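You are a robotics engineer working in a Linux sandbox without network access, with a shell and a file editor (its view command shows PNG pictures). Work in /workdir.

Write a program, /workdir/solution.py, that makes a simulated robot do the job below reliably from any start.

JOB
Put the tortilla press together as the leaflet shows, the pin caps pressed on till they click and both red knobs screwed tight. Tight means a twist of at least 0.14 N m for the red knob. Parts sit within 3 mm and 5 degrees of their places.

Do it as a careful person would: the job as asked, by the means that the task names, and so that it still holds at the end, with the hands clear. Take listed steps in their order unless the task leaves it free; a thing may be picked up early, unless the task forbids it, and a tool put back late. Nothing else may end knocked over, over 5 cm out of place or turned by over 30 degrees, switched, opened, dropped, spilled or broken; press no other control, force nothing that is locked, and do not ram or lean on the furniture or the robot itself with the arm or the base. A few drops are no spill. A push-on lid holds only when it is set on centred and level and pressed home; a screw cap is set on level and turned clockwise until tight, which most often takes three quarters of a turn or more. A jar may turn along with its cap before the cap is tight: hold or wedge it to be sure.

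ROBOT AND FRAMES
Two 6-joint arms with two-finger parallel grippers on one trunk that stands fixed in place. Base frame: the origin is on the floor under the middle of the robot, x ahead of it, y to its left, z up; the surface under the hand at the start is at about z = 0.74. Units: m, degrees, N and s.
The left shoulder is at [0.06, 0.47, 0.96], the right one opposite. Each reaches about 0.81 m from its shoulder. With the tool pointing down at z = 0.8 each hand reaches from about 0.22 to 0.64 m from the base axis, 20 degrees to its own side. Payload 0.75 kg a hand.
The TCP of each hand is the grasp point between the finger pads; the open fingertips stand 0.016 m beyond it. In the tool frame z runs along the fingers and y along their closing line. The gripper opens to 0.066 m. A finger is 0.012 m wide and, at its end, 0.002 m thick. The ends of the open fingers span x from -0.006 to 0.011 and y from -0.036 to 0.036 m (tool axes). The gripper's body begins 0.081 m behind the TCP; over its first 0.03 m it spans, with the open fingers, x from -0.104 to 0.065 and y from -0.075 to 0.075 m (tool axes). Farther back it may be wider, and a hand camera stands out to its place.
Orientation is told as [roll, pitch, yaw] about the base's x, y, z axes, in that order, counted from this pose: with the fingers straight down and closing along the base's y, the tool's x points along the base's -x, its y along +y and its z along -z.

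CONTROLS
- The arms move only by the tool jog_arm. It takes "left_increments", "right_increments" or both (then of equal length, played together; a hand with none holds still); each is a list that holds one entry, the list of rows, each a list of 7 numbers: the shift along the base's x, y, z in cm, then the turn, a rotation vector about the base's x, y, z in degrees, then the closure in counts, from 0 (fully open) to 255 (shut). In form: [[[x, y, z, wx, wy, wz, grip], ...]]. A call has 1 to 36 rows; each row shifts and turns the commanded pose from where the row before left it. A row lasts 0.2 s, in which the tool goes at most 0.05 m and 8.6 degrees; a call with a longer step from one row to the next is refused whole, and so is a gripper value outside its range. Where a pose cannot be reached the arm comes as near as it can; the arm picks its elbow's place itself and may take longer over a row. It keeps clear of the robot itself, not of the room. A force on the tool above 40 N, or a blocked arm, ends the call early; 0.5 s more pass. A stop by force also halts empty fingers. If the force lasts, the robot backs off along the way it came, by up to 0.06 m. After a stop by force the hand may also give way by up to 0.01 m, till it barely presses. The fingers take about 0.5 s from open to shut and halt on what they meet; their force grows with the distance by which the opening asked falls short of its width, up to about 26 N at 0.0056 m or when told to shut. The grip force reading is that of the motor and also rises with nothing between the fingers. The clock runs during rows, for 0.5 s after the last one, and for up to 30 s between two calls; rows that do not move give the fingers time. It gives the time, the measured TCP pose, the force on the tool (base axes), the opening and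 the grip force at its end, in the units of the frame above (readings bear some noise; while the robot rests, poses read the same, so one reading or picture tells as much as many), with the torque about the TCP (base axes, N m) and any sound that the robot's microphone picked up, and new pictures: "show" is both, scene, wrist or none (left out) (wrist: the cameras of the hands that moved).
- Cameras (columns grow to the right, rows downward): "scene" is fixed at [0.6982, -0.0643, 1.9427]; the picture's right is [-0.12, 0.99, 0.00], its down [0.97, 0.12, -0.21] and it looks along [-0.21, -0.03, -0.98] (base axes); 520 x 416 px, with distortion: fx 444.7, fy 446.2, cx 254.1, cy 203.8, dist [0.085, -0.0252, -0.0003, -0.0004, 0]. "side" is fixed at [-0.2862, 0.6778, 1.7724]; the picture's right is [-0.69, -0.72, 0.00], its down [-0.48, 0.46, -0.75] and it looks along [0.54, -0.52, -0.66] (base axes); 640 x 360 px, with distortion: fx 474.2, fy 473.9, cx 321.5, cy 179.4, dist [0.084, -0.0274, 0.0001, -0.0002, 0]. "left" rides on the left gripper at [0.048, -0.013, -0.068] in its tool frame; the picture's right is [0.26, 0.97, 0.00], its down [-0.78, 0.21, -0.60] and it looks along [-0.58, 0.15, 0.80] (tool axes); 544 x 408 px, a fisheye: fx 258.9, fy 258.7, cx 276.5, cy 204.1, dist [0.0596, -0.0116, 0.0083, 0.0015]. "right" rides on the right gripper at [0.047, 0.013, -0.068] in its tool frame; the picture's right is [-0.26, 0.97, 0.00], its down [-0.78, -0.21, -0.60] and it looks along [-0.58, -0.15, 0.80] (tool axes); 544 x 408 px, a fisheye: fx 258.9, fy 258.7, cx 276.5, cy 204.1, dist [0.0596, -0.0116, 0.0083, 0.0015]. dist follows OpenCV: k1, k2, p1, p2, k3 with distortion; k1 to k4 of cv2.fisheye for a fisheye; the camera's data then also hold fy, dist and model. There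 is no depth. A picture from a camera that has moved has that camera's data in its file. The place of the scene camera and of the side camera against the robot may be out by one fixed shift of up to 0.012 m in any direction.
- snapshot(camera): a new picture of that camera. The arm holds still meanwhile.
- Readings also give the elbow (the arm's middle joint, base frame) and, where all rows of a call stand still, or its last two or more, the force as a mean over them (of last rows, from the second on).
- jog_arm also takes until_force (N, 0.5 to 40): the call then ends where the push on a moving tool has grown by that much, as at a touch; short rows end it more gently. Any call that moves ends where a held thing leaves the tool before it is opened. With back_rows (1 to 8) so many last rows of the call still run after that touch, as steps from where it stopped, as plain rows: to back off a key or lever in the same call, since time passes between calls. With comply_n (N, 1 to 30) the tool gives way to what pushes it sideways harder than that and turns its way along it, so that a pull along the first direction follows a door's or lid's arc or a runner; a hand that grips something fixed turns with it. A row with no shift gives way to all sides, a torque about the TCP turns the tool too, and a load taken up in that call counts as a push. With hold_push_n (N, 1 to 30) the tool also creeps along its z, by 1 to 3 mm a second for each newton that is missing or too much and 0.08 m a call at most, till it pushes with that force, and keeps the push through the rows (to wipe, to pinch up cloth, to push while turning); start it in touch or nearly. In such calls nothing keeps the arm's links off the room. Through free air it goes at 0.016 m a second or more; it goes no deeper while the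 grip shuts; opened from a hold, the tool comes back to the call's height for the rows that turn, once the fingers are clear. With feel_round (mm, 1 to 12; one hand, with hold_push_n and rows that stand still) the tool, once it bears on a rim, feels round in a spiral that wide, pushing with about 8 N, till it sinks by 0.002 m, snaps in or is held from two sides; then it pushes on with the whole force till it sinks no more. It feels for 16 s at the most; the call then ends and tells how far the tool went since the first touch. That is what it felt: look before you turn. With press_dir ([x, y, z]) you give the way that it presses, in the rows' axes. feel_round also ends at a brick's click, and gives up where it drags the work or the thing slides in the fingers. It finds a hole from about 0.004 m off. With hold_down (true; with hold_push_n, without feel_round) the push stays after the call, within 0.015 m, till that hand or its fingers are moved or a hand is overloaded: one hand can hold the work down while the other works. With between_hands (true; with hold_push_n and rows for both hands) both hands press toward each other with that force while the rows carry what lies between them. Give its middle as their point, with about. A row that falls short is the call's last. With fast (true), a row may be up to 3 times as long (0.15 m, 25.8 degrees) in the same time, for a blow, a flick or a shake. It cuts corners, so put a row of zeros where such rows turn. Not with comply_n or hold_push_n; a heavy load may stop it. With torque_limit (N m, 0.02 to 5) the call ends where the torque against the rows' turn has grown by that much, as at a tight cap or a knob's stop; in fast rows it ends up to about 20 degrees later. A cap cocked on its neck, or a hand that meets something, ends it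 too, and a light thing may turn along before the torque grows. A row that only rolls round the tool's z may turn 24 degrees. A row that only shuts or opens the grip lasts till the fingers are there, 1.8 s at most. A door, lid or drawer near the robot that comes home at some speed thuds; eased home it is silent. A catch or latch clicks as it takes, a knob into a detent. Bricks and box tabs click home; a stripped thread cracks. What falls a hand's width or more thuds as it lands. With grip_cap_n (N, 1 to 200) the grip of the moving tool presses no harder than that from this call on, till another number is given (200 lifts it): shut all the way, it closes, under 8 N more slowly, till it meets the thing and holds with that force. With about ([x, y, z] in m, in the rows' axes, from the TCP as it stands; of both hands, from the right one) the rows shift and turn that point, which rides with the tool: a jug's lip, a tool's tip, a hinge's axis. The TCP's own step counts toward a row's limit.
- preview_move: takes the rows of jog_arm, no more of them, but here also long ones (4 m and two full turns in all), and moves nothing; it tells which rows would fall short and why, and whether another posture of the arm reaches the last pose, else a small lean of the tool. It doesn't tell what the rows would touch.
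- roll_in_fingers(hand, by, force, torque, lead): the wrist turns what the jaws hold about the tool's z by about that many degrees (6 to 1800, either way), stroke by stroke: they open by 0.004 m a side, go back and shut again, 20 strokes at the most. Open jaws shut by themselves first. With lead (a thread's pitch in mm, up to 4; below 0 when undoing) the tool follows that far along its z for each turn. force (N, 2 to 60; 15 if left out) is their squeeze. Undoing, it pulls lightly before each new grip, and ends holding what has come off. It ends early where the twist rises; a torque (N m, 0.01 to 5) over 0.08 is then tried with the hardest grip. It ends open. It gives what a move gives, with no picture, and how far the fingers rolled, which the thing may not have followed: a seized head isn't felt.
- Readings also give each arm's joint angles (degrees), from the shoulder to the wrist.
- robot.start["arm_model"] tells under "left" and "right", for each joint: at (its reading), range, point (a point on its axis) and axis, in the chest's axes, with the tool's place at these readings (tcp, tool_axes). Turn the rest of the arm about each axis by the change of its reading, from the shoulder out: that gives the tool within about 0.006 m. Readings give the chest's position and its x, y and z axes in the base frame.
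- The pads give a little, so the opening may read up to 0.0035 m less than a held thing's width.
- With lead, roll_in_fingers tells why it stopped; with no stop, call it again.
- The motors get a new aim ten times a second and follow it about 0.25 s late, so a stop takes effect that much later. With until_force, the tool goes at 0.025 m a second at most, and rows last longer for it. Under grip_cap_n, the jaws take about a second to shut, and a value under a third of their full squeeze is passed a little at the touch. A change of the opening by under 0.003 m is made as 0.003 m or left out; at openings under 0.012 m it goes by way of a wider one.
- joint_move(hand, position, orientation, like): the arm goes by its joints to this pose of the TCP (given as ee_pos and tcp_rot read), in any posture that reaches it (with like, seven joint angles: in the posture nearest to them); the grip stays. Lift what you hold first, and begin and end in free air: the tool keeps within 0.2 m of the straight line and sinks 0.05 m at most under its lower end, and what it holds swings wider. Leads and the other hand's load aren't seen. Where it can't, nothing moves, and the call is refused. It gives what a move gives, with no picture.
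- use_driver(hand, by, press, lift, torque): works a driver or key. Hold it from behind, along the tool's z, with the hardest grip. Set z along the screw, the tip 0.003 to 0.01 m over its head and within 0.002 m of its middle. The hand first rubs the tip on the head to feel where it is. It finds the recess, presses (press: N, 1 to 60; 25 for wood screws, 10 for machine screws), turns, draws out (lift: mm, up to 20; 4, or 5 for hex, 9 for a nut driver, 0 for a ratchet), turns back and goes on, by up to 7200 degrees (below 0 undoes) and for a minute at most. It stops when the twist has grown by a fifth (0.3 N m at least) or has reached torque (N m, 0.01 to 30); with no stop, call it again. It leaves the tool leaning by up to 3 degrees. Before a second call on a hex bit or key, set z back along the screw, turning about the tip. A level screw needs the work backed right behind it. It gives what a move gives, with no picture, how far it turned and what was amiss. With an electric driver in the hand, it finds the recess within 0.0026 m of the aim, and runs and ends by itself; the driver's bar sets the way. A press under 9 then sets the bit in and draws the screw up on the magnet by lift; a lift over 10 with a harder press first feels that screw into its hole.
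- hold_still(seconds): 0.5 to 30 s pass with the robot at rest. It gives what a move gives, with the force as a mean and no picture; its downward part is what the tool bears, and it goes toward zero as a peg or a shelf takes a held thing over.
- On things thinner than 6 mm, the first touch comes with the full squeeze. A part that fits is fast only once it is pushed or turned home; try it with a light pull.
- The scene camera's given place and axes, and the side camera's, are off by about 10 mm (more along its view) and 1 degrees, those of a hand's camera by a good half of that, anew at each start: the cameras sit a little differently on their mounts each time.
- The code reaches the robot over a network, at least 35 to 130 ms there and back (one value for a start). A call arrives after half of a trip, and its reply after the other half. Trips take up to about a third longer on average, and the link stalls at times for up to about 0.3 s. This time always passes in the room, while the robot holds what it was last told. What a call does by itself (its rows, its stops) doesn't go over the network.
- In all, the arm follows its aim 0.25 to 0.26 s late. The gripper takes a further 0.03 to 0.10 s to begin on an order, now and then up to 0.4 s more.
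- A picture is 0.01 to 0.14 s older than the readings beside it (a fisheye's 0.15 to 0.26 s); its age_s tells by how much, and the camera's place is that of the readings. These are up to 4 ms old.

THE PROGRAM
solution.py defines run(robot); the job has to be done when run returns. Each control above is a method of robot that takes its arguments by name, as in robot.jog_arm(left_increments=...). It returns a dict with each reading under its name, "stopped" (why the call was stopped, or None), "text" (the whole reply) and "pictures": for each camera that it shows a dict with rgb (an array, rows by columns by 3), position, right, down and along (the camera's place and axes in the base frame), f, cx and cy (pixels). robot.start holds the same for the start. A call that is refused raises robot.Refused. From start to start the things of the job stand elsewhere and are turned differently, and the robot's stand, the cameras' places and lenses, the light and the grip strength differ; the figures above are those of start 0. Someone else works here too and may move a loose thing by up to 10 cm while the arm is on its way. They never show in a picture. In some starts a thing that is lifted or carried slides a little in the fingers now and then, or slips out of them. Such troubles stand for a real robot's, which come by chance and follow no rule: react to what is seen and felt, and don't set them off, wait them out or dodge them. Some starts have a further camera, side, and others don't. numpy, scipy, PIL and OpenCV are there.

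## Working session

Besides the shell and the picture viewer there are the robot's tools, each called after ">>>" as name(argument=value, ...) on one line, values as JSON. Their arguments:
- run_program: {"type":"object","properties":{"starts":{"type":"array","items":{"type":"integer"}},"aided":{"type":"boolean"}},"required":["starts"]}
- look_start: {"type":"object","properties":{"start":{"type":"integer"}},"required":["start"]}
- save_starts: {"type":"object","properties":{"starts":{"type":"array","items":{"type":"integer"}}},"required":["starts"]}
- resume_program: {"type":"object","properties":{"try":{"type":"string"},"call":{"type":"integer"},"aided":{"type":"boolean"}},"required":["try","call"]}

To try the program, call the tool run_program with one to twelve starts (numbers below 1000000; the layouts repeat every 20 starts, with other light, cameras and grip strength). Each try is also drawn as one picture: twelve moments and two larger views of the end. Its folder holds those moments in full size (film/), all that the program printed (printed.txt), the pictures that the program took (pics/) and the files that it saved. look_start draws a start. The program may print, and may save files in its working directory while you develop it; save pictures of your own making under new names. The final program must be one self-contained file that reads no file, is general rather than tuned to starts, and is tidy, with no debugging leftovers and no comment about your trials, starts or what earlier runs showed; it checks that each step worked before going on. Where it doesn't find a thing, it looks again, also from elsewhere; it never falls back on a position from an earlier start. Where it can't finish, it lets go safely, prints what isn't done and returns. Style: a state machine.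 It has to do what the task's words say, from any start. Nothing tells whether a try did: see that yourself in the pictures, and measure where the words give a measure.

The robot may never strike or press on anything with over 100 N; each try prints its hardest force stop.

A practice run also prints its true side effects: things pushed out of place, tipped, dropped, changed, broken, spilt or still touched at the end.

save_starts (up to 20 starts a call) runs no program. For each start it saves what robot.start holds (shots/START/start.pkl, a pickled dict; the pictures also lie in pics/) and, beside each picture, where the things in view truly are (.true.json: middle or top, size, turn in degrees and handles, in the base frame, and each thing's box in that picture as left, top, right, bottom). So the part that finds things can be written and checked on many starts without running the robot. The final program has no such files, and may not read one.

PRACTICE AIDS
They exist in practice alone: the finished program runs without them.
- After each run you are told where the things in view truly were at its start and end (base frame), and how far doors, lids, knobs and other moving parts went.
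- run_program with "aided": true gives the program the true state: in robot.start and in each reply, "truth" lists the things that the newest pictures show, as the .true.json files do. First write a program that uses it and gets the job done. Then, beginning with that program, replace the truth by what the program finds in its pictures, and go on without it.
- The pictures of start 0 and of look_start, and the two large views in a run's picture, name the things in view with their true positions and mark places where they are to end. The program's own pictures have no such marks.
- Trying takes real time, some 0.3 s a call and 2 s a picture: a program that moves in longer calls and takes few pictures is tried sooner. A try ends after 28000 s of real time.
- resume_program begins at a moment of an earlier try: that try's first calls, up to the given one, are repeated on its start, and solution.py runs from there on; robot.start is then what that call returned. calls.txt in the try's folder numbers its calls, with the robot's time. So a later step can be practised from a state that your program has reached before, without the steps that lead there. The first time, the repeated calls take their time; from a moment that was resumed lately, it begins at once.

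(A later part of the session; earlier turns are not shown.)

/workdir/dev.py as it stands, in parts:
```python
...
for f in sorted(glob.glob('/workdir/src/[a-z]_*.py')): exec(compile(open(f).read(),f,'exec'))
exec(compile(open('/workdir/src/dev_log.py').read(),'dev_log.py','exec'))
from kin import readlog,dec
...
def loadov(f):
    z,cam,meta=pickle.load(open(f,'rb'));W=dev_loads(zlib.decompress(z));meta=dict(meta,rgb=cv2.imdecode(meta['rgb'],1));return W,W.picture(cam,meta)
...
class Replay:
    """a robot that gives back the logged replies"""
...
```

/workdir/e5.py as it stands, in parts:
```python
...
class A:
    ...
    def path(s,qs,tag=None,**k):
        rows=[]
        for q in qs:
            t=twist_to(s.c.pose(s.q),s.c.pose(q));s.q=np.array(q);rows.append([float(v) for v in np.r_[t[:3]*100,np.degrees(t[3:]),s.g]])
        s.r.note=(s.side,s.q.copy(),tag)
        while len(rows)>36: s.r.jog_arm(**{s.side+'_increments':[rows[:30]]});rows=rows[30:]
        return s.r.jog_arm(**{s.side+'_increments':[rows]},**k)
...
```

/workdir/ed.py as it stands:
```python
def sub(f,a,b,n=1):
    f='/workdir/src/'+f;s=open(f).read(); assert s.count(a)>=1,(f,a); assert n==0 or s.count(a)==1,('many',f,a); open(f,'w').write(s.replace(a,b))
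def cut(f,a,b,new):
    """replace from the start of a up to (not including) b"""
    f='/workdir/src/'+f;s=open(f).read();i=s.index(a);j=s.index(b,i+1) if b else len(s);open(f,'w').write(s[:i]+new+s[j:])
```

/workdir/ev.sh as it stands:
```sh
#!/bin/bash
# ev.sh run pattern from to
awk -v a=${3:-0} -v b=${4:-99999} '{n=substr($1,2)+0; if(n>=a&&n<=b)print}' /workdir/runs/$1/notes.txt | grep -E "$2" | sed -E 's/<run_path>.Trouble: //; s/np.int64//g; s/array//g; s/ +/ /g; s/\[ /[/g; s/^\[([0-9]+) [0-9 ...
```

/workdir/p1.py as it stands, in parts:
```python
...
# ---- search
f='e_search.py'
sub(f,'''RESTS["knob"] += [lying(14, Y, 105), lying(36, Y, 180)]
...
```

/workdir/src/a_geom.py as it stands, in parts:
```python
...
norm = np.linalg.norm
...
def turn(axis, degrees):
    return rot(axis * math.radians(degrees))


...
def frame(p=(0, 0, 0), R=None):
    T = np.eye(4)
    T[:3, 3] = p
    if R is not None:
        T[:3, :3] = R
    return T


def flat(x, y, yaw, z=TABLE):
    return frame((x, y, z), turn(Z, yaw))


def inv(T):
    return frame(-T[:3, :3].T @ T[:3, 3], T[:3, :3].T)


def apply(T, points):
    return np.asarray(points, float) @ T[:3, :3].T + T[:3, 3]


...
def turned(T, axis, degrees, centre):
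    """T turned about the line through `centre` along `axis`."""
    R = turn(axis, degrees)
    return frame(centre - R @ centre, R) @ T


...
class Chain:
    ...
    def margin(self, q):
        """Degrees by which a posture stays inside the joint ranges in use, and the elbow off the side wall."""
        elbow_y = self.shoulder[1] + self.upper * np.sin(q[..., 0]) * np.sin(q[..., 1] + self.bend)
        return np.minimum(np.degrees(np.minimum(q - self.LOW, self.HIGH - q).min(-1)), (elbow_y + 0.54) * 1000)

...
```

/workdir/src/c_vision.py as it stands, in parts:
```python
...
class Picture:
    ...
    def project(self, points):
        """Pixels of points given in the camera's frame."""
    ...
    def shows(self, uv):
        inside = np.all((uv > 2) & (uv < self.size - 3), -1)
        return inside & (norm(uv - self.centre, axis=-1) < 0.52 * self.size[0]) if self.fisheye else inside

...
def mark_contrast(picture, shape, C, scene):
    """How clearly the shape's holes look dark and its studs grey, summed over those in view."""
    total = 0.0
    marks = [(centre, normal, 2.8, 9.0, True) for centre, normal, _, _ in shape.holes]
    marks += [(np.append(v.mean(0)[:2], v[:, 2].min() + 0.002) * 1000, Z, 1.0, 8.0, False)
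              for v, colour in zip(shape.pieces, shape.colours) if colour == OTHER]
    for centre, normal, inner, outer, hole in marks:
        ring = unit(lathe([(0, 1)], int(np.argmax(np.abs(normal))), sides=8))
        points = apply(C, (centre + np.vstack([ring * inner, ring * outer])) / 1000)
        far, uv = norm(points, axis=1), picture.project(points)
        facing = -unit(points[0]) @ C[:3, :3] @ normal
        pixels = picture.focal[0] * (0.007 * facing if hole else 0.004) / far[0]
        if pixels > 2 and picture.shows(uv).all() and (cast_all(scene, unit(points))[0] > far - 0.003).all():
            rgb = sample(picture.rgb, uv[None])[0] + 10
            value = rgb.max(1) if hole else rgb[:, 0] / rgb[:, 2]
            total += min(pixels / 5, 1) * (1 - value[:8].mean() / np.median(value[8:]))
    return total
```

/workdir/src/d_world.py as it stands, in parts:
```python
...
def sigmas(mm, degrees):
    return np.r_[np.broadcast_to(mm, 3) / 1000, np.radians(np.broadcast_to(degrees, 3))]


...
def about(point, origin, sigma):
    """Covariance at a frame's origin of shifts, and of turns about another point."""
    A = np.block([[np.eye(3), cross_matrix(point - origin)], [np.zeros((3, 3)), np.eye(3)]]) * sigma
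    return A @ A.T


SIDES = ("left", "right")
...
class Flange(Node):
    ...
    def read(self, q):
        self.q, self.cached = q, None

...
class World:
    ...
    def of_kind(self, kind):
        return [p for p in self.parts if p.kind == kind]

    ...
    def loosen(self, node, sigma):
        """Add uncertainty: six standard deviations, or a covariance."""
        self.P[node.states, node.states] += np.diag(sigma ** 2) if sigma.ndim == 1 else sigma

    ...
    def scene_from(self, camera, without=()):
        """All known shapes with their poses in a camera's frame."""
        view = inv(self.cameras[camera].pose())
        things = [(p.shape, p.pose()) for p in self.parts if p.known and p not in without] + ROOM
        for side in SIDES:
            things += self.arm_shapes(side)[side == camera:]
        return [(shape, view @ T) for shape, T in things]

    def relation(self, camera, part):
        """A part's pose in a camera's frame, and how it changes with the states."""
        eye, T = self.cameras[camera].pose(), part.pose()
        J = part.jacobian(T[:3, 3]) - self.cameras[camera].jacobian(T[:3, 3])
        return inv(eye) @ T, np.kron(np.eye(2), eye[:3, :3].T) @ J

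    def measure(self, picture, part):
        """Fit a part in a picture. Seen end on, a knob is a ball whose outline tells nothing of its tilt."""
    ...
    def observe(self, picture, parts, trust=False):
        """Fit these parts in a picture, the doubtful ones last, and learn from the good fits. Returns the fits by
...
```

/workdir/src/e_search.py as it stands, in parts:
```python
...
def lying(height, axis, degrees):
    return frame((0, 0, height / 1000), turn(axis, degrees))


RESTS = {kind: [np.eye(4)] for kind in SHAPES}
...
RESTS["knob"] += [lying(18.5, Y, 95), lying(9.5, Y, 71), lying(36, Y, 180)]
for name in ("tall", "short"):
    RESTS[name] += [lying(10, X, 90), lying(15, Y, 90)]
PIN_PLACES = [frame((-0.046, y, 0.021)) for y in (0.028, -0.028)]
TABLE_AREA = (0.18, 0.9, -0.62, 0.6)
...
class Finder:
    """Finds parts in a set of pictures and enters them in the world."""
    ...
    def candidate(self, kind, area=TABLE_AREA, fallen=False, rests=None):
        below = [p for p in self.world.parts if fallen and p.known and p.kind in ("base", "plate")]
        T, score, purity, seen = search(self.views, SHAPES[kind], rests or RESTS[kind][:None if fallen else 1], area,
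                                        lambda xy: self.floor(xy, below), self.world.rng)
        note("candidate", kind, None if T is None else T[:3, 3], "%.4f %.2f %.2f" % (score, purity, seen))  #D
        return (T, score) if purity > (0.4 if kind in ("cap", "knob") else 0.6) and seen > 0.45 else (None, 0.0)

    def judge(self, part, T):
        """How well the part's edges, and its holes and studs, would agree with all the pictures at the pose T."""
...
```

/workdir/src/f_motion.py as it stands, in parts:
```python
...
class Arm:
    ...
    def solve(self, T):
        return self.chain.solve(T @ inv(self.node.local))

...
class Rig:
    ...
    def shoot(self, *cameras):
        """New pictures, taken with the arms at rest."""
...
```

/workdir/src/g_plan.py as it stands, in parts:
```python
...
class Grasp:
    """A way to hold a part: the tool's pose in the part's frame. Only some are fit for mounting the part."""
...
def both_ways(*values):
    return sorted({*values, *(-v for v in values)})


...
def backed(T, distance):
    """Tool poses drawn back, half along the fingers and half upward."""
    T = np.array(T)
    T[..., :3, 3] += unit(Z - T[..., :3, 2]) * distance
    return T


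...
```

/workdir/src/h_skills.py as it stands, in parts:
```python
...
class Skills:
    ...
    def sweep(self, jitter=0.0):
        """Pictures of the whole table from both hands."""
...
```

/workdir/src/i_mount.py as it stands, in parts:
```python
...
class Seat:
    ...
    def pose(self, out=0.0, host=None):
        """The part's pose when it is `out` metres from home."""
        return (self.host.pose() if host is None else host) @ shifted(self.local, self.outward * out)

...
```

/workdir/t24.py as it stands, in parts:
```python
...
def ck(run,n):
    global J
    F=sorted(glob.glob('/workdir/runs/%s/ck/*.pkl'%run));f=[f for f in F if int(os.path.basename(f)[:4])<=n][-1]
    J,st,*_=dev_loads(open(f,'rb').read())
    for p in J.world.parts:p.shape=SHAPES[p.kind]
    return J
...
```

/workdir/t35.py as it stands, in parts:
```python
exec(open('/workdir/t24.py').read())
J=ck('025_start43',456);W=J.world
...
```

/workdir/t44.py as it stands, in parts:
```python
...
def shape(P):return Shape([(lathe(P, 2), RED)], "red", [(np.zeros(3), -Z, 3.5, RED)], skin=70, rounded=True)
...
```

View /workdir/v/a.png

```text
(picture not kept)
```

```bash
cd /workdir && cat src/f_motion.py
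```

```text
# ---------------------------------------------------------------- moving the arms

FULL_OPENING = 0.066
CONTACT = np.array([0.002, 0.0, 0.010])
WALL_X, WALL_Y = 0.93, -0.625


class Trouble(Exception):
    """A step didn't work; the state machine takes stock and tries again."""


def finger_points():
    points = []
    for z in (16, 11, 5, -2, -10, -19, -29, -40, -50, -62, -75):
        back = 16 - z
        low, high = max(-3 - 0.36 * back, -27), min(7.5 + 0.25 * back, 21) + 7 * (-56 < z < -38)
        points += itertools.product(np.linspace(low, high, 3), (0.07 * max(-z, 0), min(2.3 + 0.4 * back, 27)), [z])
    return np.array(points) / 1000


FINGER_POINTS = finger_points()
BODY_BALLS = np.array([(x, y, -89, 18) for x in (-9, 7) for y in range(-63, 64, 18)]
                      + [(-8, 0, z, 36) for z in range(-115, -210, -30)]
                      + [(x, y, -81, 18) for x in (32, 51) for y in (-12, 12)]
                      + [(x, y, z, 24) for x, z in ((-88, -113), (-82, -124), (-55, -122)) for y in (-12, 12)]) / 1000


def gripper_balls(opening):
    fingers = np.vstack([(FINGER_POINTS + Y * opening / 2) * (1, side, 1) for side in (1, -1)])
    return np.vstack([np.c_[fingers, np.zeros(len(fingers))], BODY_BALLS])


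def carried(T, points):
    """Points in each of an array of frames."""
    return points @ T[..., :3, :3].swapaxes(-1, -2) + T[..., None, :3, 3]


class Obstacles:
    """Everything that one arm has to keep clear of."""

    def __init__(self, world, side, ignore=(), other_arm=True, extra=(), only=None):
        self.chain, other, self.walled = world.chains[side], SIDES[side == "left"], only is None
        hands = [world.hands[s] for s in ([side] if other_arm else SIDES)]
        parts = [only] if only else [p for p in world.parts if p.known and p.parent not in hands and p not in ignore]
        self.solids = [(p.shape if p.parent else BERTHS.get(p.kind, p.shape), p.pose()) for p in parts]
        self.solids += list(extra) + world.arm_shapes(other) * other_arm + ROOM * self.walled

    def of_points(self, points, radii=0.0, table=True):
        """Least clearance, up to 5 cm, in each row of an array of points."""
        gap = np.full(points.shape[:2], 0.09)
        if self.walled:
            gap = np.minimum(np.minimum(WALL_X - points[..., 0], points[..., 1] - WALL_Y), gap)
        if table:
            gap = np.minimum(gap, points[..., 2] - TABLE)
        low, high = points.min((0, 1)), points.max((0, 1))
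        for shape, T in self.solids:
            centre, reach = apply(T, shape.bound[:3]), shape.bound[3] + 0.07
            if norm(centre - np.clip(centre, low, high)) < reach:
                apart = points - centre
                near = np.einsum("nmk,nmk->nm", apart, apart) < reach ** 2
                gap[near] = np.minimum(gap[near], shape.distance((points[near] - T[:3, 3]) @ T[:3, :3]))
        return np.minimum((gap - radii).min(1), 0.05)

    def of_arm(self, q, opening, load=None, table=True):
        """Clearance of the arm in each of the postures, with the points of a load in the tool's frame."""
        T, elbow, wrist = self.chain.links(q)
        balls = gripper_balls(opening)
        if load is not None:
            balls = np.vstack([balls, np.c_[load, np.zeros(len(load))]])
        forearm = wrist[:, None] + np.linspace(0.12, 1, 7)[:, None] * (elbow - wrist)[:, None]
        radii = np.r_[balls[:, 3], [0.036] * 6, 0.06]
        return self.of_points(np.hstack([carried(T, balls[:, :3]), forearm]), radii, table)


def eased(count):
    return (1 - np.cos(np.linspace(0, math.pi, count + 1)[1:])) / 2


class Arm:
    """Moves one arm in joint space, making up for the sag and the friction of its joints."""

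    def __init__(self, rig, side):
        self.rig, self.world, self.side = rig, rig.world, side
        self.chain, self.node, self.flange = (d[side] for d in (rig.world.chains, rig.world.hands, rig.world.flanges))
        self.sign = 1 if side == "left" else -1
        self.opening, self.held, self.grasp, self.least_width = FULL_OPENING, None, None, 0.0
        self.home = frame((0.28, 0.4 * self.sign, 0.99), tool_axes(-10 * self.sign, 10))
        self.restart()

    def restart(self, aim=None):
        """The robot has set the commanded pose anew: to this posture, or to about where the arm is."""
        self.aim, self.play, self.strain = self.flange.q if aim is None else aim, np.zeros(6), np.zeros(6)
        self.trim, self.cover = np.zeros((6, 2)), np.tile(np.diag(np.radians([0.2, 0.08]) ** 2), (6, 1, 1))
        self.unsettle(0.5 if aim is None else 0.1)
        self.take_stock()

    def unsettle(self, degrees):
        self.cover[:, 0, 0] += np.radians(degrees) ** 2

    def droop(self, q):
        sag, band = self.chain.droop(q)
        return sag + self.trim[:, 0], np.clip(band + self.trim[:, 1], 0.4 * band, 1.7 * band)

    def take_stock(self, free=True):
        """Go on from where the arm has got to. In free air, what a moved joint falls short by tells its sag and its
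        friction."""
        self.meant = self.flange.q
        sag, band = self.droop(self.meant)
        miss = self.meant - self.aim - sag + band * self.play
        for j in np.flatnonzero((np.abs(self.play) > 0.99) & (np.abs(miss).max() < 0.06) & free):
            h, cover = np.array([1, -self.play[j]]), self.cover[j] + np.diag(np.radians([0.03, 0.015]) ** 2)
            gain = cover @ h / (h @ cover @ h + math.radians(0.08 if j < 3 else 0.12) ** 2)
            self.trim[j] += gain * miss[j]
            self.cover[j] = cover - np.outer(gain, h @ cover)
        sag, band = self.droop(self.meant)
        self.play = np.clip((self.aim - self.meant + sag) / band, -0.98, 0.98)
        self.strain = (self.aim - self.meant + sag - band * self.play) * (not free)

    def pose(self):
        return self.node.pose()

    def posture(self):
        return self.world.posture(self.side)

    def intended(self):
        return self.chain.pose(self.meant + self.flange.local) @ self.node.local

    def solve(self, T):
        return self.chain.solve(T @ inv(self.node.local))

    def width(self):
        return self.world.state[self.side][1]

    def load(self):
        return apply(self.held.local, self.held.shape.points) if self.held else None

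    def row(self, twist=np.zeros(6)):
        closure = round(255 * (1 - min(self.opening / FULL_OPENING, 1)))
        return [float(v) for v in np.r_[twist[:3] * 100, np.degrees(twist[3:])]] + [closure]

    def rows(self, path, force=np.zeros(3), point=CONTACT):
        """Rows that lead through these postures, and wind the joints up to push with a force at a point of the tool."""
        rows, before = [], self.strain
        for q, share in zip(np.array(path) - self.flange.local, eased(min(len(path), 4)).tolist() + [1] * len(path)):
            strain = before * (1 - share)
            if np.any(force):
                strain += share * force @ self.chain.jacobian(q, apply(self.chain.pose(q), point))[:3] / self.chain.STIFFNESS
            self.play = np.clip(self.play + (q + strain - self.meant - self.strain) / 6e-4, -1, 1)
            sag, band = self.droop(q)
            aim = q + strain - sag + band * self.play
            aim[2] = max(aim[2], self.chain.bend + 0.1)
            twist = twist_to(self.chain.pose(self.aim), self.chain.pose(aim))
            count = math.ceil(max(norm(twist[:3]) / 0.048, norm(twist[3:]) / 0.145, 1))
            rows += [self.row(twist / count)] * count
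            self.cover[:, 0, 0] += math.radians(0.15) ** 2 * np.abs(q - self.meant).max()
            self.aim, self.meant, self.strain = aim, q, strain
        return rows

    def follow(self, path, free=True):
        self.rig.play({self: self.rows(path)}, free)

    def push(self, T, force, point=CONTACT, step=0.004):
        """Move in touch with something, pushing with this force."""
        self.rig.play({self: self.rows(self.straight(T, step), force, point)}, free=False)

    def relax(self, force=np.zeros(3)):
        """Stop pressing, but for this force, so that the hand doesn't jump when it opens."""
        if np.abs(self.strain).max() > 0.002:
            self.rig.play({self: self.rows([self.posture()] * 3, force)}, free=False)

    def roll(self, q, degrees, force=np.zeros(3), free=False):
        """Go to the posture q, but with the last joint at this angle."""
        start = self.meant + self.flange.local
        goal = np.r_[q[:5], math.radians(degrees)]
        path = np.linspace(start, goal, math.ceil(abs(goal[5] - start[5]) / 0.135 + 0.01) + 1)[1:]
        self.rig.play({self: self.rows(path, force)}, free)

    def straight(self, T, step=0.012, strict=True):
        """Postures along the straight way from where the arm is meant to be to the pose T."""
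        start, posture = self.intended(), self.meant + self.flange.local
        twist = twist_to(start, T)
        count = math.ceil(max(1.5 * norm(twist[:3]) / step, norm(twist[3:]) / (6 * step), 1))
        path = self.solve(np.array([nudged(start, twist * u) for u in eased(count)]))
        smooth = np.cumprod(np.abs(np.diff(np.vstack([posture, path]), axis=0)).max(1) < 0.8).astype(bool)
        if strict and (self.chain.margin(path).min() < min(-6, self.chain.margin(posture) - 1) or not smooth.all()):
            raise Trouble(f"the {self.side} hand can't reach along its way")
        return path[smooth] if smooth.any() else posture[None]

    def line(self, T, step=0.012, free=True, strict=True):
        self.follow(self.straight(T, step, strict), free)

    def error(self, T, point=np.zeros(3), slack=np.zeros(3)):
        """How far a point in the tool's frame is from where the pose T puts it; along `slack` it matters less."""
        miss = apply(T, point) - apply(self.pose(), point)
        return norm(miss - 0.65 * (miss @ slack) * slack) + 0.04 * norm(twist_to(self.pose(), T)[3:])

    def settle(self, T, tolerance=0.001, point=np.zeros(3), slack=np.zeros(3), tries=4):
        """Correct until a point in the tool's frame is where the pose T puts it."""
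        for _ in range(tries):
            if self.error(T, point, slack) < tolerance:
                break
            if self.error(T, point) > 0.03:
                raise Trouble(f"the {self.side} hand is held up")
            self.line(T)
        note("settled", self.side, _, "%.1f" % (self.error(T, point, slack) * 1000))  #D

    def between(self, a, b):
        """Postures along the straight way in joint space, at a pace that suits the load."""
        T = self.chain.pose(np.linspace(a, b, 6))
        moves = np.array([twist_to(A, B) for A, B in zip(T, T[1:])])
        pace = 0.8 if self.held else 1.0
        size = max(norm(moves[:, :3], axis=1).max() / 0.04, norm(moves[:, 3:], axis=1).max() / 0.13) * 5
        return a + eased(math.ceil(1.4 * max(size, np.abs(b - a).max() / 0.2) / pace) + 1)[:, None] * (b - a)

    def raised(self, q, height):
        """A posture like q with the wrist at least that high, and drawn in where it wouldn't reach."""
        T = self.chain.pose(q)
        T[2, 3] = max(T[2, 3], TABLE + height)
        wrist = T[:3, 3] - T[:3, 2] * self.chain.hand - self.chain.shoulder
        longest = math.sqrt(max(0.595 ** 2 - wrist[2] ** 2, 0.01))
        T[:2, 3] -= wrist[:2] * max(0, 1 - longest / norm(wrist[:2]))
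        return np.clip(self.chain.solve(T), self.chain.LOW, self.chain.HIGH)

    def climb(self, q, count):
        """This posture and so many more, by which the hand rises straight, in a slightly slanting direction."""
        step = np.r_[self.world.rng.normal(size=2) * 0.004, 0.012]
        postures = [self.chain.solve(shifted(self.chain.pose(q), step * (k + 1))) for k in range(count)]
        return [q, *itertools.takewhile(lambda p: self.chain.margin(p) > 0 and np.abs(p - q).max() < 1, postures)]

    def route(self, goal, opening):
        """A way in joint space that keeps clear of everything, or None."""
        start, obstacles, load = self.posture(), Obstacles(self.world, self.side), self.load()
        ends = obstacles.of_arm(np.array([start, goal]), opening, load)
        ways = [[]] + [[self.raised(start, h), self.raised(goal, h)] for h in (0.1, 0.14, 0.18, 0.22, 0.26, 0.31)]
        for k in range(50):
            height, noise = self.world.rng.uniform(0.12, 0.32), self.world.rng.normal(size=6) * 0.3
            first, last = (self.climb(q, k % 2 * 4) for q in (start, goal))
            middle = [self.raised(q, height) for q in (first[-1], (start + goal) / 2 + noise, last[-1])]
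            ways.append(first + middle + last[::-1])
        for margin, vias in itertools.product((0.022, 0.008), ways):
            stops = [start, *vias, goal]
            legs = [self.between(a, b) for a, b in zip(stops, stops[1:]) if np.abs(a - b).max() > 1e-3]
            path = np.vstack([[start], *legs, [goal]])
            probe = np.vstack([path, (path[1:] + path[:-1]) / 2])
            tips = self.chain.pose(probe)[:, :3, 3]
            needed = np.min([gap - 0.001 + 0.15 * np.maximum(norm(tips - tip, axis=1) - 0.02, 0)
                             for gap, tip in zip(ends, tips[[0, len(path) - 1]])], 0)
            if np.all(obstacles.of_arm(probe, opening, load) > np.minimum(needed, margin)):
                return path[1:]
        return None

    def try_travel(self, T, opening=None):
        """Go to the pose T by a clear way, and tell whether there is one. An empty hand takes the given opening."""
        opening = self.opening if opening is None or self.held else opening
        path = self.route(self.solve(T), max(self.width(), opening))
        if path is not None:
            self.opening = opening
            self.follow(path)
        return path is not None

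    def travel(self, T, opening=None):
        if not any(self.try_travel(T, opening) for _ in range(2)):
            raise Trouble(f"no clear way for the {self.side} hand")

    def park(self):
        if self.error(self.home) > 0.03:
            self.travel(self.home, FULL_OPENING)

    def grip(self, opening, most=200):
        self.opening = opening
        self.rig.play({self: [self.row()] * 3}, free=False, grip_cap_n=most)

    def twist(self):
        """The torque on the tool about the vertical."""
        return self.rig.reply[self.side + "_wrist_torque"][2]


class Rig:
    """The link to the robot: every call's readings and pictures go into the world."""

    def __init__(self, robot):
        self.robot, self.world, self.reply = robot, World(robot.start), robot.start
        self.arms = {s: Arm(self, s) for s in SIDES}
        self.heard, self.in_step, self.stuck = "", False, []

    def call(self, name, **arguments):
        try:
            self.reply = getattr(self.robot, name)(**arguments)
        except self.robot.Refused as refusal:
            raise Trouble(f"the robot refused {name}: {refusal}")
        self.world.set_state(self.world.read_state(self.reply))
        self.heard += str(self.reply.get("heard") or "")
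        return self.reply

    def play(self, rows, free=True, **options):
        """Play rows for one arm or both."""
        count = max(len(r) for r in rows.values())
        rows = {arm: r + [arm.row()] * (count - len(r)) for arm, r in rows.items()}
        for first in range(0, count, 36):
            batch = {arm.side + "_increments": [r[first:first + 36]] for arm, r in rows.items()}
            reply = self.call("jog_arm", **batch, **options)
            stopped = reply["stopped"] or next((key for key in reply if "out of reach" in key), None)
            if stopped:
                for arm in self.arms.values():
                    arm.restart()
                self.in_step, self.stuck = False, list(rows)
                raise Trouble(stopped)
        for arm in rows:
            arm.take_stock(free)

    def push(self, goals):
        """Move arms in touch with something: each to its pose, pushing with its force."""
        paths = {arm: list(arm.straight(T, 0.004)) for arm, (T, _) in goals.items()}
        count = max(4, *map(len, paths.values()))
        self.play({arm: arm.rows(path + path[-1:] * (count - len(path)), goals[arm][1]) for arm, path in paths.items()}, False)

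    def unfold(self):
        """Bring both arms home by their joints, which also makes their commanded poses known."""
        for arm in self.arms.values():
            angles = Rotation.from_matrix(arm.home[:3, :3] @ TOOL_DOWN).as_euler("xyz", degrees=True)
            self.call("joint_move", hand=arm.side, position=arm.home[:3, 3].tolist(), orientation=angles.tolist())
            arm.restart(None if self.reply["stopped"] else arm.chain.solve(arm.home))
        self.in_step = True

    def shoot(self, *cameras):
        """New pictures, taken with the arms at rest."""
        arms = [self.arms[c] for c in cameras if c in SIDES]
        found = {}
        if arms:
            self.play({arm: [arm.row()] for arm in arms}, free=False, show="wrist")
            found.update(self.reply["pictures"])
        for camera in cameras:
            if camera not in found:
                found.update(self.robot.snapshot(camera=camera)["pictures"])
        return [self.world.picture(camera, found[camera]) for camera in cameras]
```

```bash
cd /workdir && export OMP_NUM_THREADS=1 && head -12 t24.py; grep -n "class Chain" -A95 src/a_geom.py | grep -v '^\s*$' | cut -d- -f2- | head -100; cat dry.py
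```

```text
exec(open('/workdir/dev.py').read())
def ck(run,n):
    global J
    F=sorted(glob.glob('/workdir/runs/%s/ck/*.pkl'%run));f=[f for f in F if int(os.path.basename(f)[:4])<=n][-1]
    J,st,*_=dev_loads(open(f,'rb').read())
    for p in J.world.parts:p.shape=SHAPES[p.kind]
    return J
def who(side,q,op,load=None,skip=()):
    W=J.world;o={p.kind+str(i):round(Obstacles(W,side,other_arm=False,only=p).of_arm(q,op,load,False).min()*1000,1) for i,p in enumerate(W.parts) if p.known and p not in skip}
    o['all']=round(Obstacles(W,side,skip,False).of_arm(q,op,load).min()*1000,1);return {k:float(v) for k,v in o.items() if v<30}
def show():
    for p in J.world.parts:
101:class Chain:
    """Kinematics of one arm: waist, shoulder, elbow and a spherical wrist. Takes arrays of postures, in radians."""

    LOW, HIGH = np.radians([-130, -70, 24, -160, 12, -165]), np.radians([130, 65, 160, 160, 118, 165])
    STIFFNESS = np.array([62, 280, 150, 115, 140, 100])

    def __init__(self, model, chest):
        points = np.array(model["point"])[[0, 1, 3, 4, 5, 6]] + chest
        mirror = np.sign(model["axis"][0][2])
        self.signs = np.array([mirror, 1, 1, mirror, 1, mirror])
        self.shoulder = points[1]
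        upper = points[2] - points[1]
        self.upper = norm(upper)
        reach = upper[:2] @ unit(points[4, :2] - points[1, :2])
        self.bend = math.atan2(reach, upper[2]) - math.radians(model["at"][1])
        self.fore = norm(points[4] - points[2])
        self.hand = norm(np.array(model["tcp"]) + chest - points[4])

    def read(self, angles, tool):
        """The posture that best agrees with the rounded readings of the joints and of the tool."""
        q = np.radians(np.array(angles)[[0, 1, 3, 4, 5, 6]]) * self.signs
        weights = np.array([6, 6, 6, 1, 1, 1])
        J = self.jacobian(q, tool[:3, 3]) * weights[:, None]
        return q + np.linalg.solve(J.T @ J + np.eye(6), J.T @ (twist_to(self.pose(q), tool) * weights))

    def links(self, q):
        """Tool pose, elbow and wrist."""
        waist = spin(2, q[..., 0])
        elbow = self.shoulder + (waist @ spin(1, q[..., 1] + self.bend))[..., 2] * self.upper
        forearm = waist @ spin(1, q[..., 1] + q[..., 2])
        wrist = elbow + forearm[..., 2] * self.fore
        T = np.tile(np.eye(4), q.shape[:-1] + (1, 1))
        T[..., :3, :3] = forearm @ spin(2, q[..., 3]) @ spin(1, q[..., 4]) @ spin(2, q[..., 5])
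        T[..., :3, 3] = wrist + T[..., :3, 2] * self.hand
        return T, elbow, wrist

    def pose(self, q):
        return self.links(q)[0]

    def jacobian(self, q, point):
        T, elbow, wrist = self.links(q)
        across, forearm = spin(2, q[0])[:, 1], unit(wrist - elbow)
        axes = np.array([Z, across, across, forearm, rot(forearm * q[3]) @ across, T[:3, 2]])
        arms = point - np.array([self.shoulder, self.shoulder, elbow, wrist, wrist, wrist])
        return np.vstack([np.cross(axes, arms).T, axes.T])

    def solve(self, T):
        """Joint angles with the elbow up; the elbow is nearly straight where the pose is out of reach."""
        w = T[..., :3, 3] - T[..., :3, 2] * self.hand - self.shoulder
        cos = np.clip((np.sum(w * w, -1) - self.upper ** 2 - self.fore ** 2) / (2 * self.upper * self.fore), -1, 0.995)
        knee = np.arccos(cos)
        rise = np.arctan2(self.fore * np.sin(knee), self.upper + self.fore * cos)
        q1, q3 = np.arctan2(w[..., 1], w[..., 0]), knee + self.bend
        q2 = np.arctan2(np.hypot(w[..., 0], w[..., 1]), w[..., 2]) - rise - self.bend
        W = np.swapaxes(spin(2, q1) @ spin(1, q2 + q3), -1, -2) @ T[..., :3, :3]
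        return np.stack([q1, q2, q3, np.arctan2(W[..., 1, 2], W[..., 0, 2]), np.arccos(np.clip(W[..., 2, 2], -1, 1)),
                         np.arctan2(W[..., 2, 1], -W[..., 2, 0])], -1)

    def margin(self, q):
        """Degrees by which a posture stays inside the joint ranges in use, and the elbow off the side wall."""
        elbow_y = self.shoulder[1] + self.upper * np.sin(q[..., 0]) * np.sin(q[..., 1] + self.bend)
        return np.minimum(np.degrees(np.minimum(q - self.LOW, self.HIGH - q).min(-1)), (elbow_y + 0.54) * 1000)

    def moment(self, q, load):
        """Torque on the shoulder while the hand carries the plate with its middle at `load` in the tool's frame."""
        T, _, wrist = self.links(q)
        middle = T[..., :3, 3] + np.einsum("...ij,...j->...i", T[..., :3, :3], load)
        ahead = spin(2, q[..., 0])[..., 0]
        return np.sum((16.9 * (wrist - self.shoulder) + 10.5 * (middle - self.shoulder)) * ahead, -1) + 1.2

    def droop(self, q):
        """How far the joints give under the arm's weight, and half the width of their friction bands."""
        forearm = self.fore * math.sin(q[1] + q[2])
        reach = self.upper * math.sin(q[1] + self.bend) + forearm
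        return (np.radians([0, 2.3 * reach, 2.0 * forearm, 0, 0.15, -0.1]),
                np.radians([0.16, 0.25 + 1.15 * abs(reach), 0.42, 0.17, 0.2, 0.17]))


"""dry.py starts... : state machine against a kinematic mock with perfect sight"""
exec(open('/workdir/dev.py').read())
def dev_checkpoint(job,state):
    job.trace.append(state[:5] if state!='take_stock' else '')
    if VERB[0]:print('==',state,'%.0f'%job.rig.robot.t)
def dev_trouble():
    print('   TROUBLE',J.seat and J.seat.name,traceback.format_exc().strip().split("\n")[-1], [f.name for f in traceback.extract_tb(sys.exc_info()[2])])
class Mock:
    class Refused(Exception):pass
    def __init__(s,n):
        s.start=pickle.load(open('/workdir/shots/%d/start.pkl'%n,'rb'));s.t=0;s.r=dict(s.start);s.aim={};s.q={};s.w={k:0.066 for k in SIDES};s.rolled=0;s.pics=0;s.hold={k:0.02 for k in SIDES}
    def out(s,**k):
        for side,q in s.q.items():
            c=J.world.chains[side];T=c.pose(q);a=np.degrees(q*c.signs)
            s.r[side+'_joint angles']=[a[0],a[1],0,*a[2:]];s.r[side+'_ee_pos']=T[:3,3];s.r[side+'_tcp_rot']=Rotation.from_matrix(T[:3,:3]@TOOL_DOWN).as_euler('xyz',degrees=True)
            s.r[side+'_opening']=s.w[side];s.r[side+'_wrist_torque']=[0,0,0.05+min(0.4,max(0,s.rolled-2160)*0.04)]
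        return dict(s.r,time=s.t,stopped=None,**k)
    def joint_move(s,hand,position,orientation):
        T=frame(position,Rotation.from_euler('xyz',orientation,degrees=True).as_matrix()@TOOL_DOWN);s.aim[hand]=T;c=J.world.chains[hand];q=c.solve(T);s.q[hand]=q+c.droop(q)[0];s.t+=3;return s.out()
    def jog_arm(s,**k):
        heard=None
        for side in SIDES:
            c=J.world.chains[side];arm=J.arms[side]
            for r in k.get(side+'_increments',[[]])[0]:
                assert norm(r[:3])<5 and norm(r[3:6])<8.6,r
                s.aim[side]=nudged(s.aim[side],np.r_[np.array(r[:3])/100,np.radians(r[3:6])]);q=c.solve(s.aim[side]);sag,band=c.droop(q)
                old=s.q[side];q=q-arm.strain+sag;s.q[side]=np.clip(old,q-band,q+band)
                s.w[side]=max(0.066*(1-r[6]/255),s.hold[side] if r[6]==255 else 0)
                if r[6]==255 and J.seat and J.seat.kind=='knob' and J.seat.part and not arm.held:s.rolled+=math.degrees(s.q[side][5]-old[5])
                if np.abs(arm.strain).max()>0.03 and len(k)>1 and 'right_increments' in k and 'left_increments' in k:heard='snap'
        s.t+=0.7+0.2*max(len(v[0]) for a,v in k.items() if a.endswith('ments'));return s.out(heard=heard)
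class Dry(Job):
    def survey(s):
        W=s.world;s.rig.unfold()
        if s.base.known:return 'take_stock'
        for k,T in truth(s.n):
            if k=='leaflet':continue
            p=next(p for p in W.of_kind(k) if not p.known);W.put(p,None,T,sigmas(1,1))
        W.put(W.parts[0],None,flat(max(0.77,apply(s.base.pose(),s.base.shape.P)[:,0].max()+0.13),-0.07,0),sigmas(1,1));s.rig.robot.t+=40
        return 'take_stock'
    def look(s,*c):
        s.rig.robot.t+=1.2;s.rig.robot.pics+=len(c);return {p for p in s.world.parts if p.known}
    def reach_for(s,arm,part,grasp,*a,**k):
        s.rig.robot.hold[arm.side]=grasp.width-0.002;s.rig.robot.rolled=0;return super().reach_for(arm,part,grasp,*a,**k)
    def touch_down(s,arm,seat):pass
    def press_on(s,arm,helper,seat):
        arm.line(seat.tool(arm.held,0.0));return True
    def take(s):
        s.trace.append('(%s %s%s)'%(s.move.part.kind,s.move.side[0],'' if s.move.mounts else '*'));return super().take()
    def drag(s):
        s.trace.append('(DRAG %s %s)'%(s.move.part.kind,s.move.side[0]));return super().drag()
if __name__=='__main__':
  args=sys.argv[1:]
  if 'v' in args:VERB[0]=1;args.remove('v')
  for n in map(int,args):
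    t=time.time();R=Mock(n%20);J=Dry(R);J.n=n%20;J.trace=[];J.world.rng=J.planner.rng=np.random.default_rng(n//20)
    try:J.run()
    except Exception:traceback.print_exc()
    print(n,'sim %.0f pics %d cpu %.0f'%(R.t,R.pics,time.time()-t),' '.join(x for x in J.trace if x[:1]=='(' or x in('regri','searc','recov','check','surve')),flush=True)
```

```bash
cd /workdir && export OMP_NUM_THREADS=1 && python3 - <<'E'
exec(open('ed.py').read())
sub('c_vision.py','''    marks = [(centre, normal, 2.8, 9.0, True) for centre, normal, _, _ in shape.holes]
''','''    marks = [(centre, normal, 2.8, 9.0, True) for centre, normal, _, _ in shape.holes]
''')
sub('c_vision.py','''    """How clearly the shape's holes look dark and its studs grey, summed over those in view."""''','''    """How clearly the shape's holes look dark and its studs grey, summed over those in view. A plain surface in
    their place counts against them."""''')
sub('c_vision.py','''            total += min(pixels / 5, 1) * (1 - value[:8].mean() / np.median(value[8:]))
''','''            contrast = 1 - value[:8].mean() / np.median(value[8:])
            MARKS.append((hole, pixels, contrast))  #D
            total += min(pixels / 5, 1) * (2 * contrast - 0.5 if shape.material == "green" else contrast)
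''')
sub('dev_log.py','DEV = {','MARKS = __import__("collections").deque(maxlen=500)\nDEV = {')
sub('e_search.py','''for name in ("tall", "short"):
    RESTS''','''RESTS["lever"] += [lying(15, X, 90), lying(15, X, -90), lying(33.3, Y, -2.25) @ lying(0, X, 180)]
for name in ("tall", "short"):
    RESTS''')
E
cat > t46.py <<'E'
exec(open('/workdir/t24.py').read().split('def show')[0])
def replay_from(run,n):
    """job at checkpoint n with a robot that replays the log from there"""
    R=Replay(run)
    while R.L[R.k][4]<n:
        R.k+=1;nm,kk=R.L[R.k][:2]
        for c in ([kk['camera']] if nm=='snapshot' else [c for c in SIDES if c+'_increments' in kk] if kk.get('show') else []):R.q[c].pop(0)
    J=ck(run,n);J.rig.robot=R;return J
if __name__=='__main__':
    J=replay_from('027_start51',455);W=J.world
    pics=J.rig.shoot('scene')+J.sweep(1.0)
    F=Finder(W,pics);L=W.of_kind('lever')[0]
    for k,rest in enumerate(RESTS['lever']):
        T=F.candidate('lever',TABLE_AREA,True,[rest])[0]
        for a in (0,180):
            MARKS.clear();t=turned(T,Z,a,apply(T,L.shape.bound[:3]));print(k,a,F.judge(L,t),apply(t,L.shape.bound[:3]),[(int(h),round(p,1),round(float(c),2)) for h,p,c in MARKS])
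    T=flat(0.689,0.284,77)
    for lean,tilt in itertools.product((0,40,50),(20,27,35)):
        G=[Grasp((x,0,17),Y*s,l,30,0,False,t) for x in (-110,-60,0,60,100) for s in (1,-1) for l in both_ways(lean) for t in both_ways(tilt)]
        c=W.chains['left'];print(lean,tilt,max(c.margin(c.solve(np.array([T@g.tool,backed(T@g.tool,0.055)]))).min() for g in G))
E
python3 t46.py 2>&1 | sed 's/np.float64//g' | cut -c1-250
```

```text
0 0 [366.     1.04] [0.7  0.29 0.76] [(1, (3.4), 0.41), (1, (3.8), 0.34), (1, (3.5), 0.17), (0, (2.3), -0.02), (1, (2.9), 0.33), (1, (3.0), 0.32), (0, (2.5), 0.01)]
0 180 [361.78  -0.  ] [0.7  0.29 0.76] [(0, (2.4), -0.0), (0, (3.1), 0.03), (1, (2.6), -0.0), (0, (2.7), 0.01), (1, (3.2), -0.03), (0, (2.5), -0.01)]
1 0 [281.08  -0.02] [0.71 0.29 0.76] [(1, (2.5), -0.0), (1, (3.7), -0.01), (1, (3.0), -0.01), (0, (2.2), 0.0), (1, (2.5), -0.04), (0, (2.4), 0.02)]
1 180 [271.12  -0.05] [0.71 0.29 0.76] [(1, (2.2), -0.03), (0, (2.4), 0.01), (0, (3.1), -0.01), (1, (2.2), -0.05), (0, (2.7), 0.0), (1, (2.7), -0.05), (0, (2.5), 0.0)]
2 0 [280.54  -0.03] [0.7  0.29 0.76] [(1, (2.5), -0.0), (1, (3.7), -0.03), (1, (3.0), -0.02), (0, (2.4), 0.02), (1, (2.5), -0.01), (0, (2.5), 0.01)]
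2 180 [318.84  -0.14] [0.7  0.29 0.76] [(1, (2.2), -0.03), (0, (2.4), -0.05), (0, (3.0), -0.04), (1, (2.3), -0.05), (0, (2.6), -0.04), (1, (2.7), -0.04), (0, (2.3), -0.04)]
3 0 [411.32   1.18] [0.7  0.29 0.75] [(1, (3.4), 0.49), (1, (3.7), 0.36), (1, (3.4), 0.39), (0, (2.3), -0.02), (1, (2.9), 0.3), (1, (2.9), 0.3), (0, (2.5), -0.05)]
3 180 [365.28  -0.07] [0.7  0.29 0.75] [(0, (2.4), -0.07), (0, (3.1), -0.01), (1, (2.5), -0.01), (0, (2.6), 0.0), (1, (3.2), -0.02), (0, (2.4), -0.02)]
0 20 1.199444807387334
0 27 6.792303480650952
0 35 10.465335654164992
40 20 -11.909114114654141
40 27 -4.3643319581319036
40 35 -0.3211494563728746
50 20 -16.515035610838606
50 27 -12.689816231271244
50 35 -7.38639909665928
```

```bash
cd /workdir && export OMP_NUM_THREADS=1 && cat > t47.py <<'E'
exec(open('/workdir/t24.py').read().split('def show')[0])
run=sys.argv[1]
for f in sorted(glob.glob('/workdir/runs/%s/ov/*.pkl'%run)):
    n=int(os.path.basename(f)[:4])
    if n<int(sys.argv[2]) or 'scene' in f:continue
    W,pic=loadov(f);L=W.of_kind('lever')[0];B=W.of_kind('base')[0]
    if L.parent is not B:continue
    end=np.array([0.11,0,0.014]);C=W.relation(pic.camera,L)[0]
    p=apply(C,end)
    if norm(p)>0.2 or not pic.shows(pic.project(p)[None])[0]:continue
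    W.observe(pic,[q for q in W.parts[1:] if q is not L and q.parent not in W.hands.values()])
    W.loosen(L,about(np.array([-0.126,0,0.014])@L.pose()[:3,:3].T,0,sigmas(0,(1,1.5,0.5))))
    e=W.observe(pic,[L]).get(L)
    if e and e.support>40:print(os.path.basename(f)[:6],'%.2f'%e.quality,(apply(inv(B.pose())@L.pose(),end)*1000-(126,0,92)).round(1),end=' | ')
print()
E
python3 t47.py 027_start45 430; python3 t47.py 027_start56 470; python3 t47.py 027_start53 470; W=150 ./ev.sh 027_start56 "down at|lower|gate" 460 490;  W=150 ./ev.sh 027_start45 "down at|lower|gate" 420 490
```

```text
0847_r 1.00 [-0.8 -0.4  2.1] | 0849_r 1.00 [-0.7 -0.3  2.2] | 0850_r 1.00 [-0.7 -0.2  2.2] | 0854_r 0.99 [-0.6 -0.3  2.3] | 0857_r 0.96 [-0.2 -0.4  2.4] | 1002_r 0.98 [-0.1  1.3  2.7] | 1004_r 1.00 [ 0.1 -0.8  2.7] | 1013_l 1.00 [ 0.4 -1.1  2.7] | 1013_r 0.90 [ 0.5 -1.3  2.8] | 1014_l 1.00 [ 0.6 -1.4  2.7] | 1014_r 0.90 [ 0.6 -1.5  2.8] | 
0484_l 0.94 [-0.3 -0.3  0.1] | 0485_l 0.94 [-0.4 -0.3  0.1] | 0813_r 0.96 [-1.7  2.7  1. ] | 0815_r 1.00 [-1.4  2.9  2.3] | 0816_r 1.00 [-1.3  2.9  2.7] | 0819_r 0.92 [-1.3  2.9  3. ] | 0824_r 0.91 [-1.1  2.7  2.7] | 0963_r 1.00 [ 0.7 -0.5  3.4] | 0972_l 0.99 [ 0.8 -0.8  3.5] | 0972_r 0.98 [ 0.8 -0.9  3.8] | 0973_l 0.99 [ 0.8 -1.5  3.6] | 0973_r 0.98 [ 0.8 -1.5  3.7] | 
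0482_l 0.92 [0.7 0.8 0. ] | 0483_l 0.91 [0.7 0.8 0. ] | 0599_r 0.63 [0.2 1.1 0.3] | 0601_r 0.60 [0.2 1.1 0.2] | 0602_r 0.61 [0.1 1.  0.2] | 0604_r 0.64 [0.1 1.  0.2] | 0608_r 0.57 [0.1 1.  0.2] | 0764_r 0.59 [-0.1 -0.2  0.3] | 0780_r 0.88 [-0.2 -0.1  0.4] | 0782_r 0.96 [-0.2 -0.   0.3] | 0783_r 0.95 [-0.2  0.   0.3] | 0788_r 0.99 [-0.2  0.1  0.3] | 0793_r 0.93 [-0.2  0.2  0.3] | 0936_r 0.97 [0.  0.1 0.6] | 0944_l 0.98 [-0.   0.2  0.3] | 0944_r 0.95 [0.1 0.2 0.4] | 0945_l 0.99 [0.  0.1 0.3] | 0945_r 0.98 [0.1 0.2 0.4] | 
474 gate at [0.3 0.5 27.5] rot [-0. -0. -0.1] lead [0.3 0.7 27.5]
476 lower at [0.4 -0.2 15. ] rot [-0. 0. 0.1] lead [0.4 -0.5 15. ]
480 down at [0.1 -0.4 -0.2] rot [-0. 0. 0.1] lead [0.1 -0.6 -0.1]
423 gate at [-0.9 1.8 29.1] rot [0.2 1.3 -0. ] lead [-0.5 1.7 32. ]
432 gate at [-0.7 0.6 27.5] rot [0. 0.1 0.2] lead [-0.7 0.1 27.6]
434 lower at [-1. 1.4 16.7] rot [0.2 0.2 0. ] lead [-0.9 1.3 17.1]
439 down at [-1. 0.8 0.3] rot [0.1 0.1 0.1] lead [-0.9 0.5 0.5]
464 down at [-0.4 1. -0.2] rot [-0. 0. -0.2] lead [-0.4 1.5 -0.2]
485 down at [0.3 0.6 -0.2] rot [0. -0.1 0.2] lead [0.3 0.1 -0.4]
```

```bash
cd /workdir && export OMP_NUM_THREADS=1 && cat > t48.py <<'E'
exec(open('/workdir/dev.py').read())
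R={}
for d in sorted(glob.glob('/workdir/runs/02[57]_start*')):
    run=os.path.basename(d)
    if run=='027_start51':continue
    for f in sorted(glob.glob(d+'/ov/*.pkl'))[3:200:12]:
        if 'scene' in f:continue
        W,pic=loadov(f)
        for c in W.parts:
            if not c.known or c.parent is not None or c.kind not in('lever','plate','tall','short','knob'):continue
            e=W.measure(pic,c)
            if not e or e.quality<0.7:continue
            sc=W.scene_from(pic.camera,[c])
            for ok,C in ((1,e.pose),(0,e.pose@frame(R=turn(Z,180 if c.kind in('lever',) else 90)))):
                MARKS.clear();mark_contrast(pic,c.shape,C,sc)
                for h,p,v in MARKS:R.setdefault((c.kind,'hole' if h else 'stud',ok),[]).append(v)
for k in sorted(R):print(k,len(R[k]),np.percentile(R[k],[0,10,25,50,75,90,100]))
E
time python3 t48.py; grep -n "def about" -A8 src/a_geom.py; sed -n 1,30p src/a_geom.py
```

```text
('lever', 'hole', 0) 22 [-0.04 -0.02 -0.01 -0.    0.01  0.01  0.03]
('lever', 'hole', 1) 14 [0.32 0.35 0.37 0.42 0.5  0.57 0.61]
('lever', 'stud', 0) 12 [-0.11 -0.1  -0.07 -0.05  0.    0.01  0.03]
('lever', 'stud', 1) 20 [0.04 0.06 0.1  0.19 0.28 0.35 0.38]
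('plate', 'hole', 1) 6 [-0.    0.02  0.06  0.2   0.36  0.48  0.58]
('plate', 'stud', 0) 7 [-0.03 -0.03 -0.02  0.01  0.03  0.05  0.06]
('plate', 'stud', 1) 6 [0.13 0.26 0.4  0.46 0.48 0.53 0.58]
('short', 'hole', 0) 5 [-0.01 -0.01 -0.01  0.01  0.02  0.05  0.07]
('short', 'hole', 1) 4 [0.04 0.07 0.12 0.25 0.4  0.48 0.54]
('tall', 'hole', 0) 8 [-0.08 -0.08 -0.07 -0.05 -0.    0.07  0.07]
('tall', 'hole', 1) 11 [-1.24 -0.61  0.01  0.52  0.55  0.58  0.59]
import itertools
import math

import cv2
import numpy as np
from scipy.spatial import ConvexHull
from scipy.spatial.transform import Rotation

# ---------------------------------------------------------------- geometry

TABLE = 0.74
X, Y, Z = np.eye(3)
TOOL_DOWN = np.diag([-1.0, 1.0, -1.0])
norm = np.linalg.norm


def unit(v):
    return v / (norm(v, axis=-1, keepdims=True) + 1e-12)


def rot(vec):
    """Rotation matrix of a rotation vector in radians."""
    return cv2.Rodrigues(np.asarray(vec, float))[0]


def turn(axis, degrees):
    return rot(axis * math.radians(degrees))


def rotvec(R):
real	0m13.278s
user	0m12.893s
sys	0m0.226s
```

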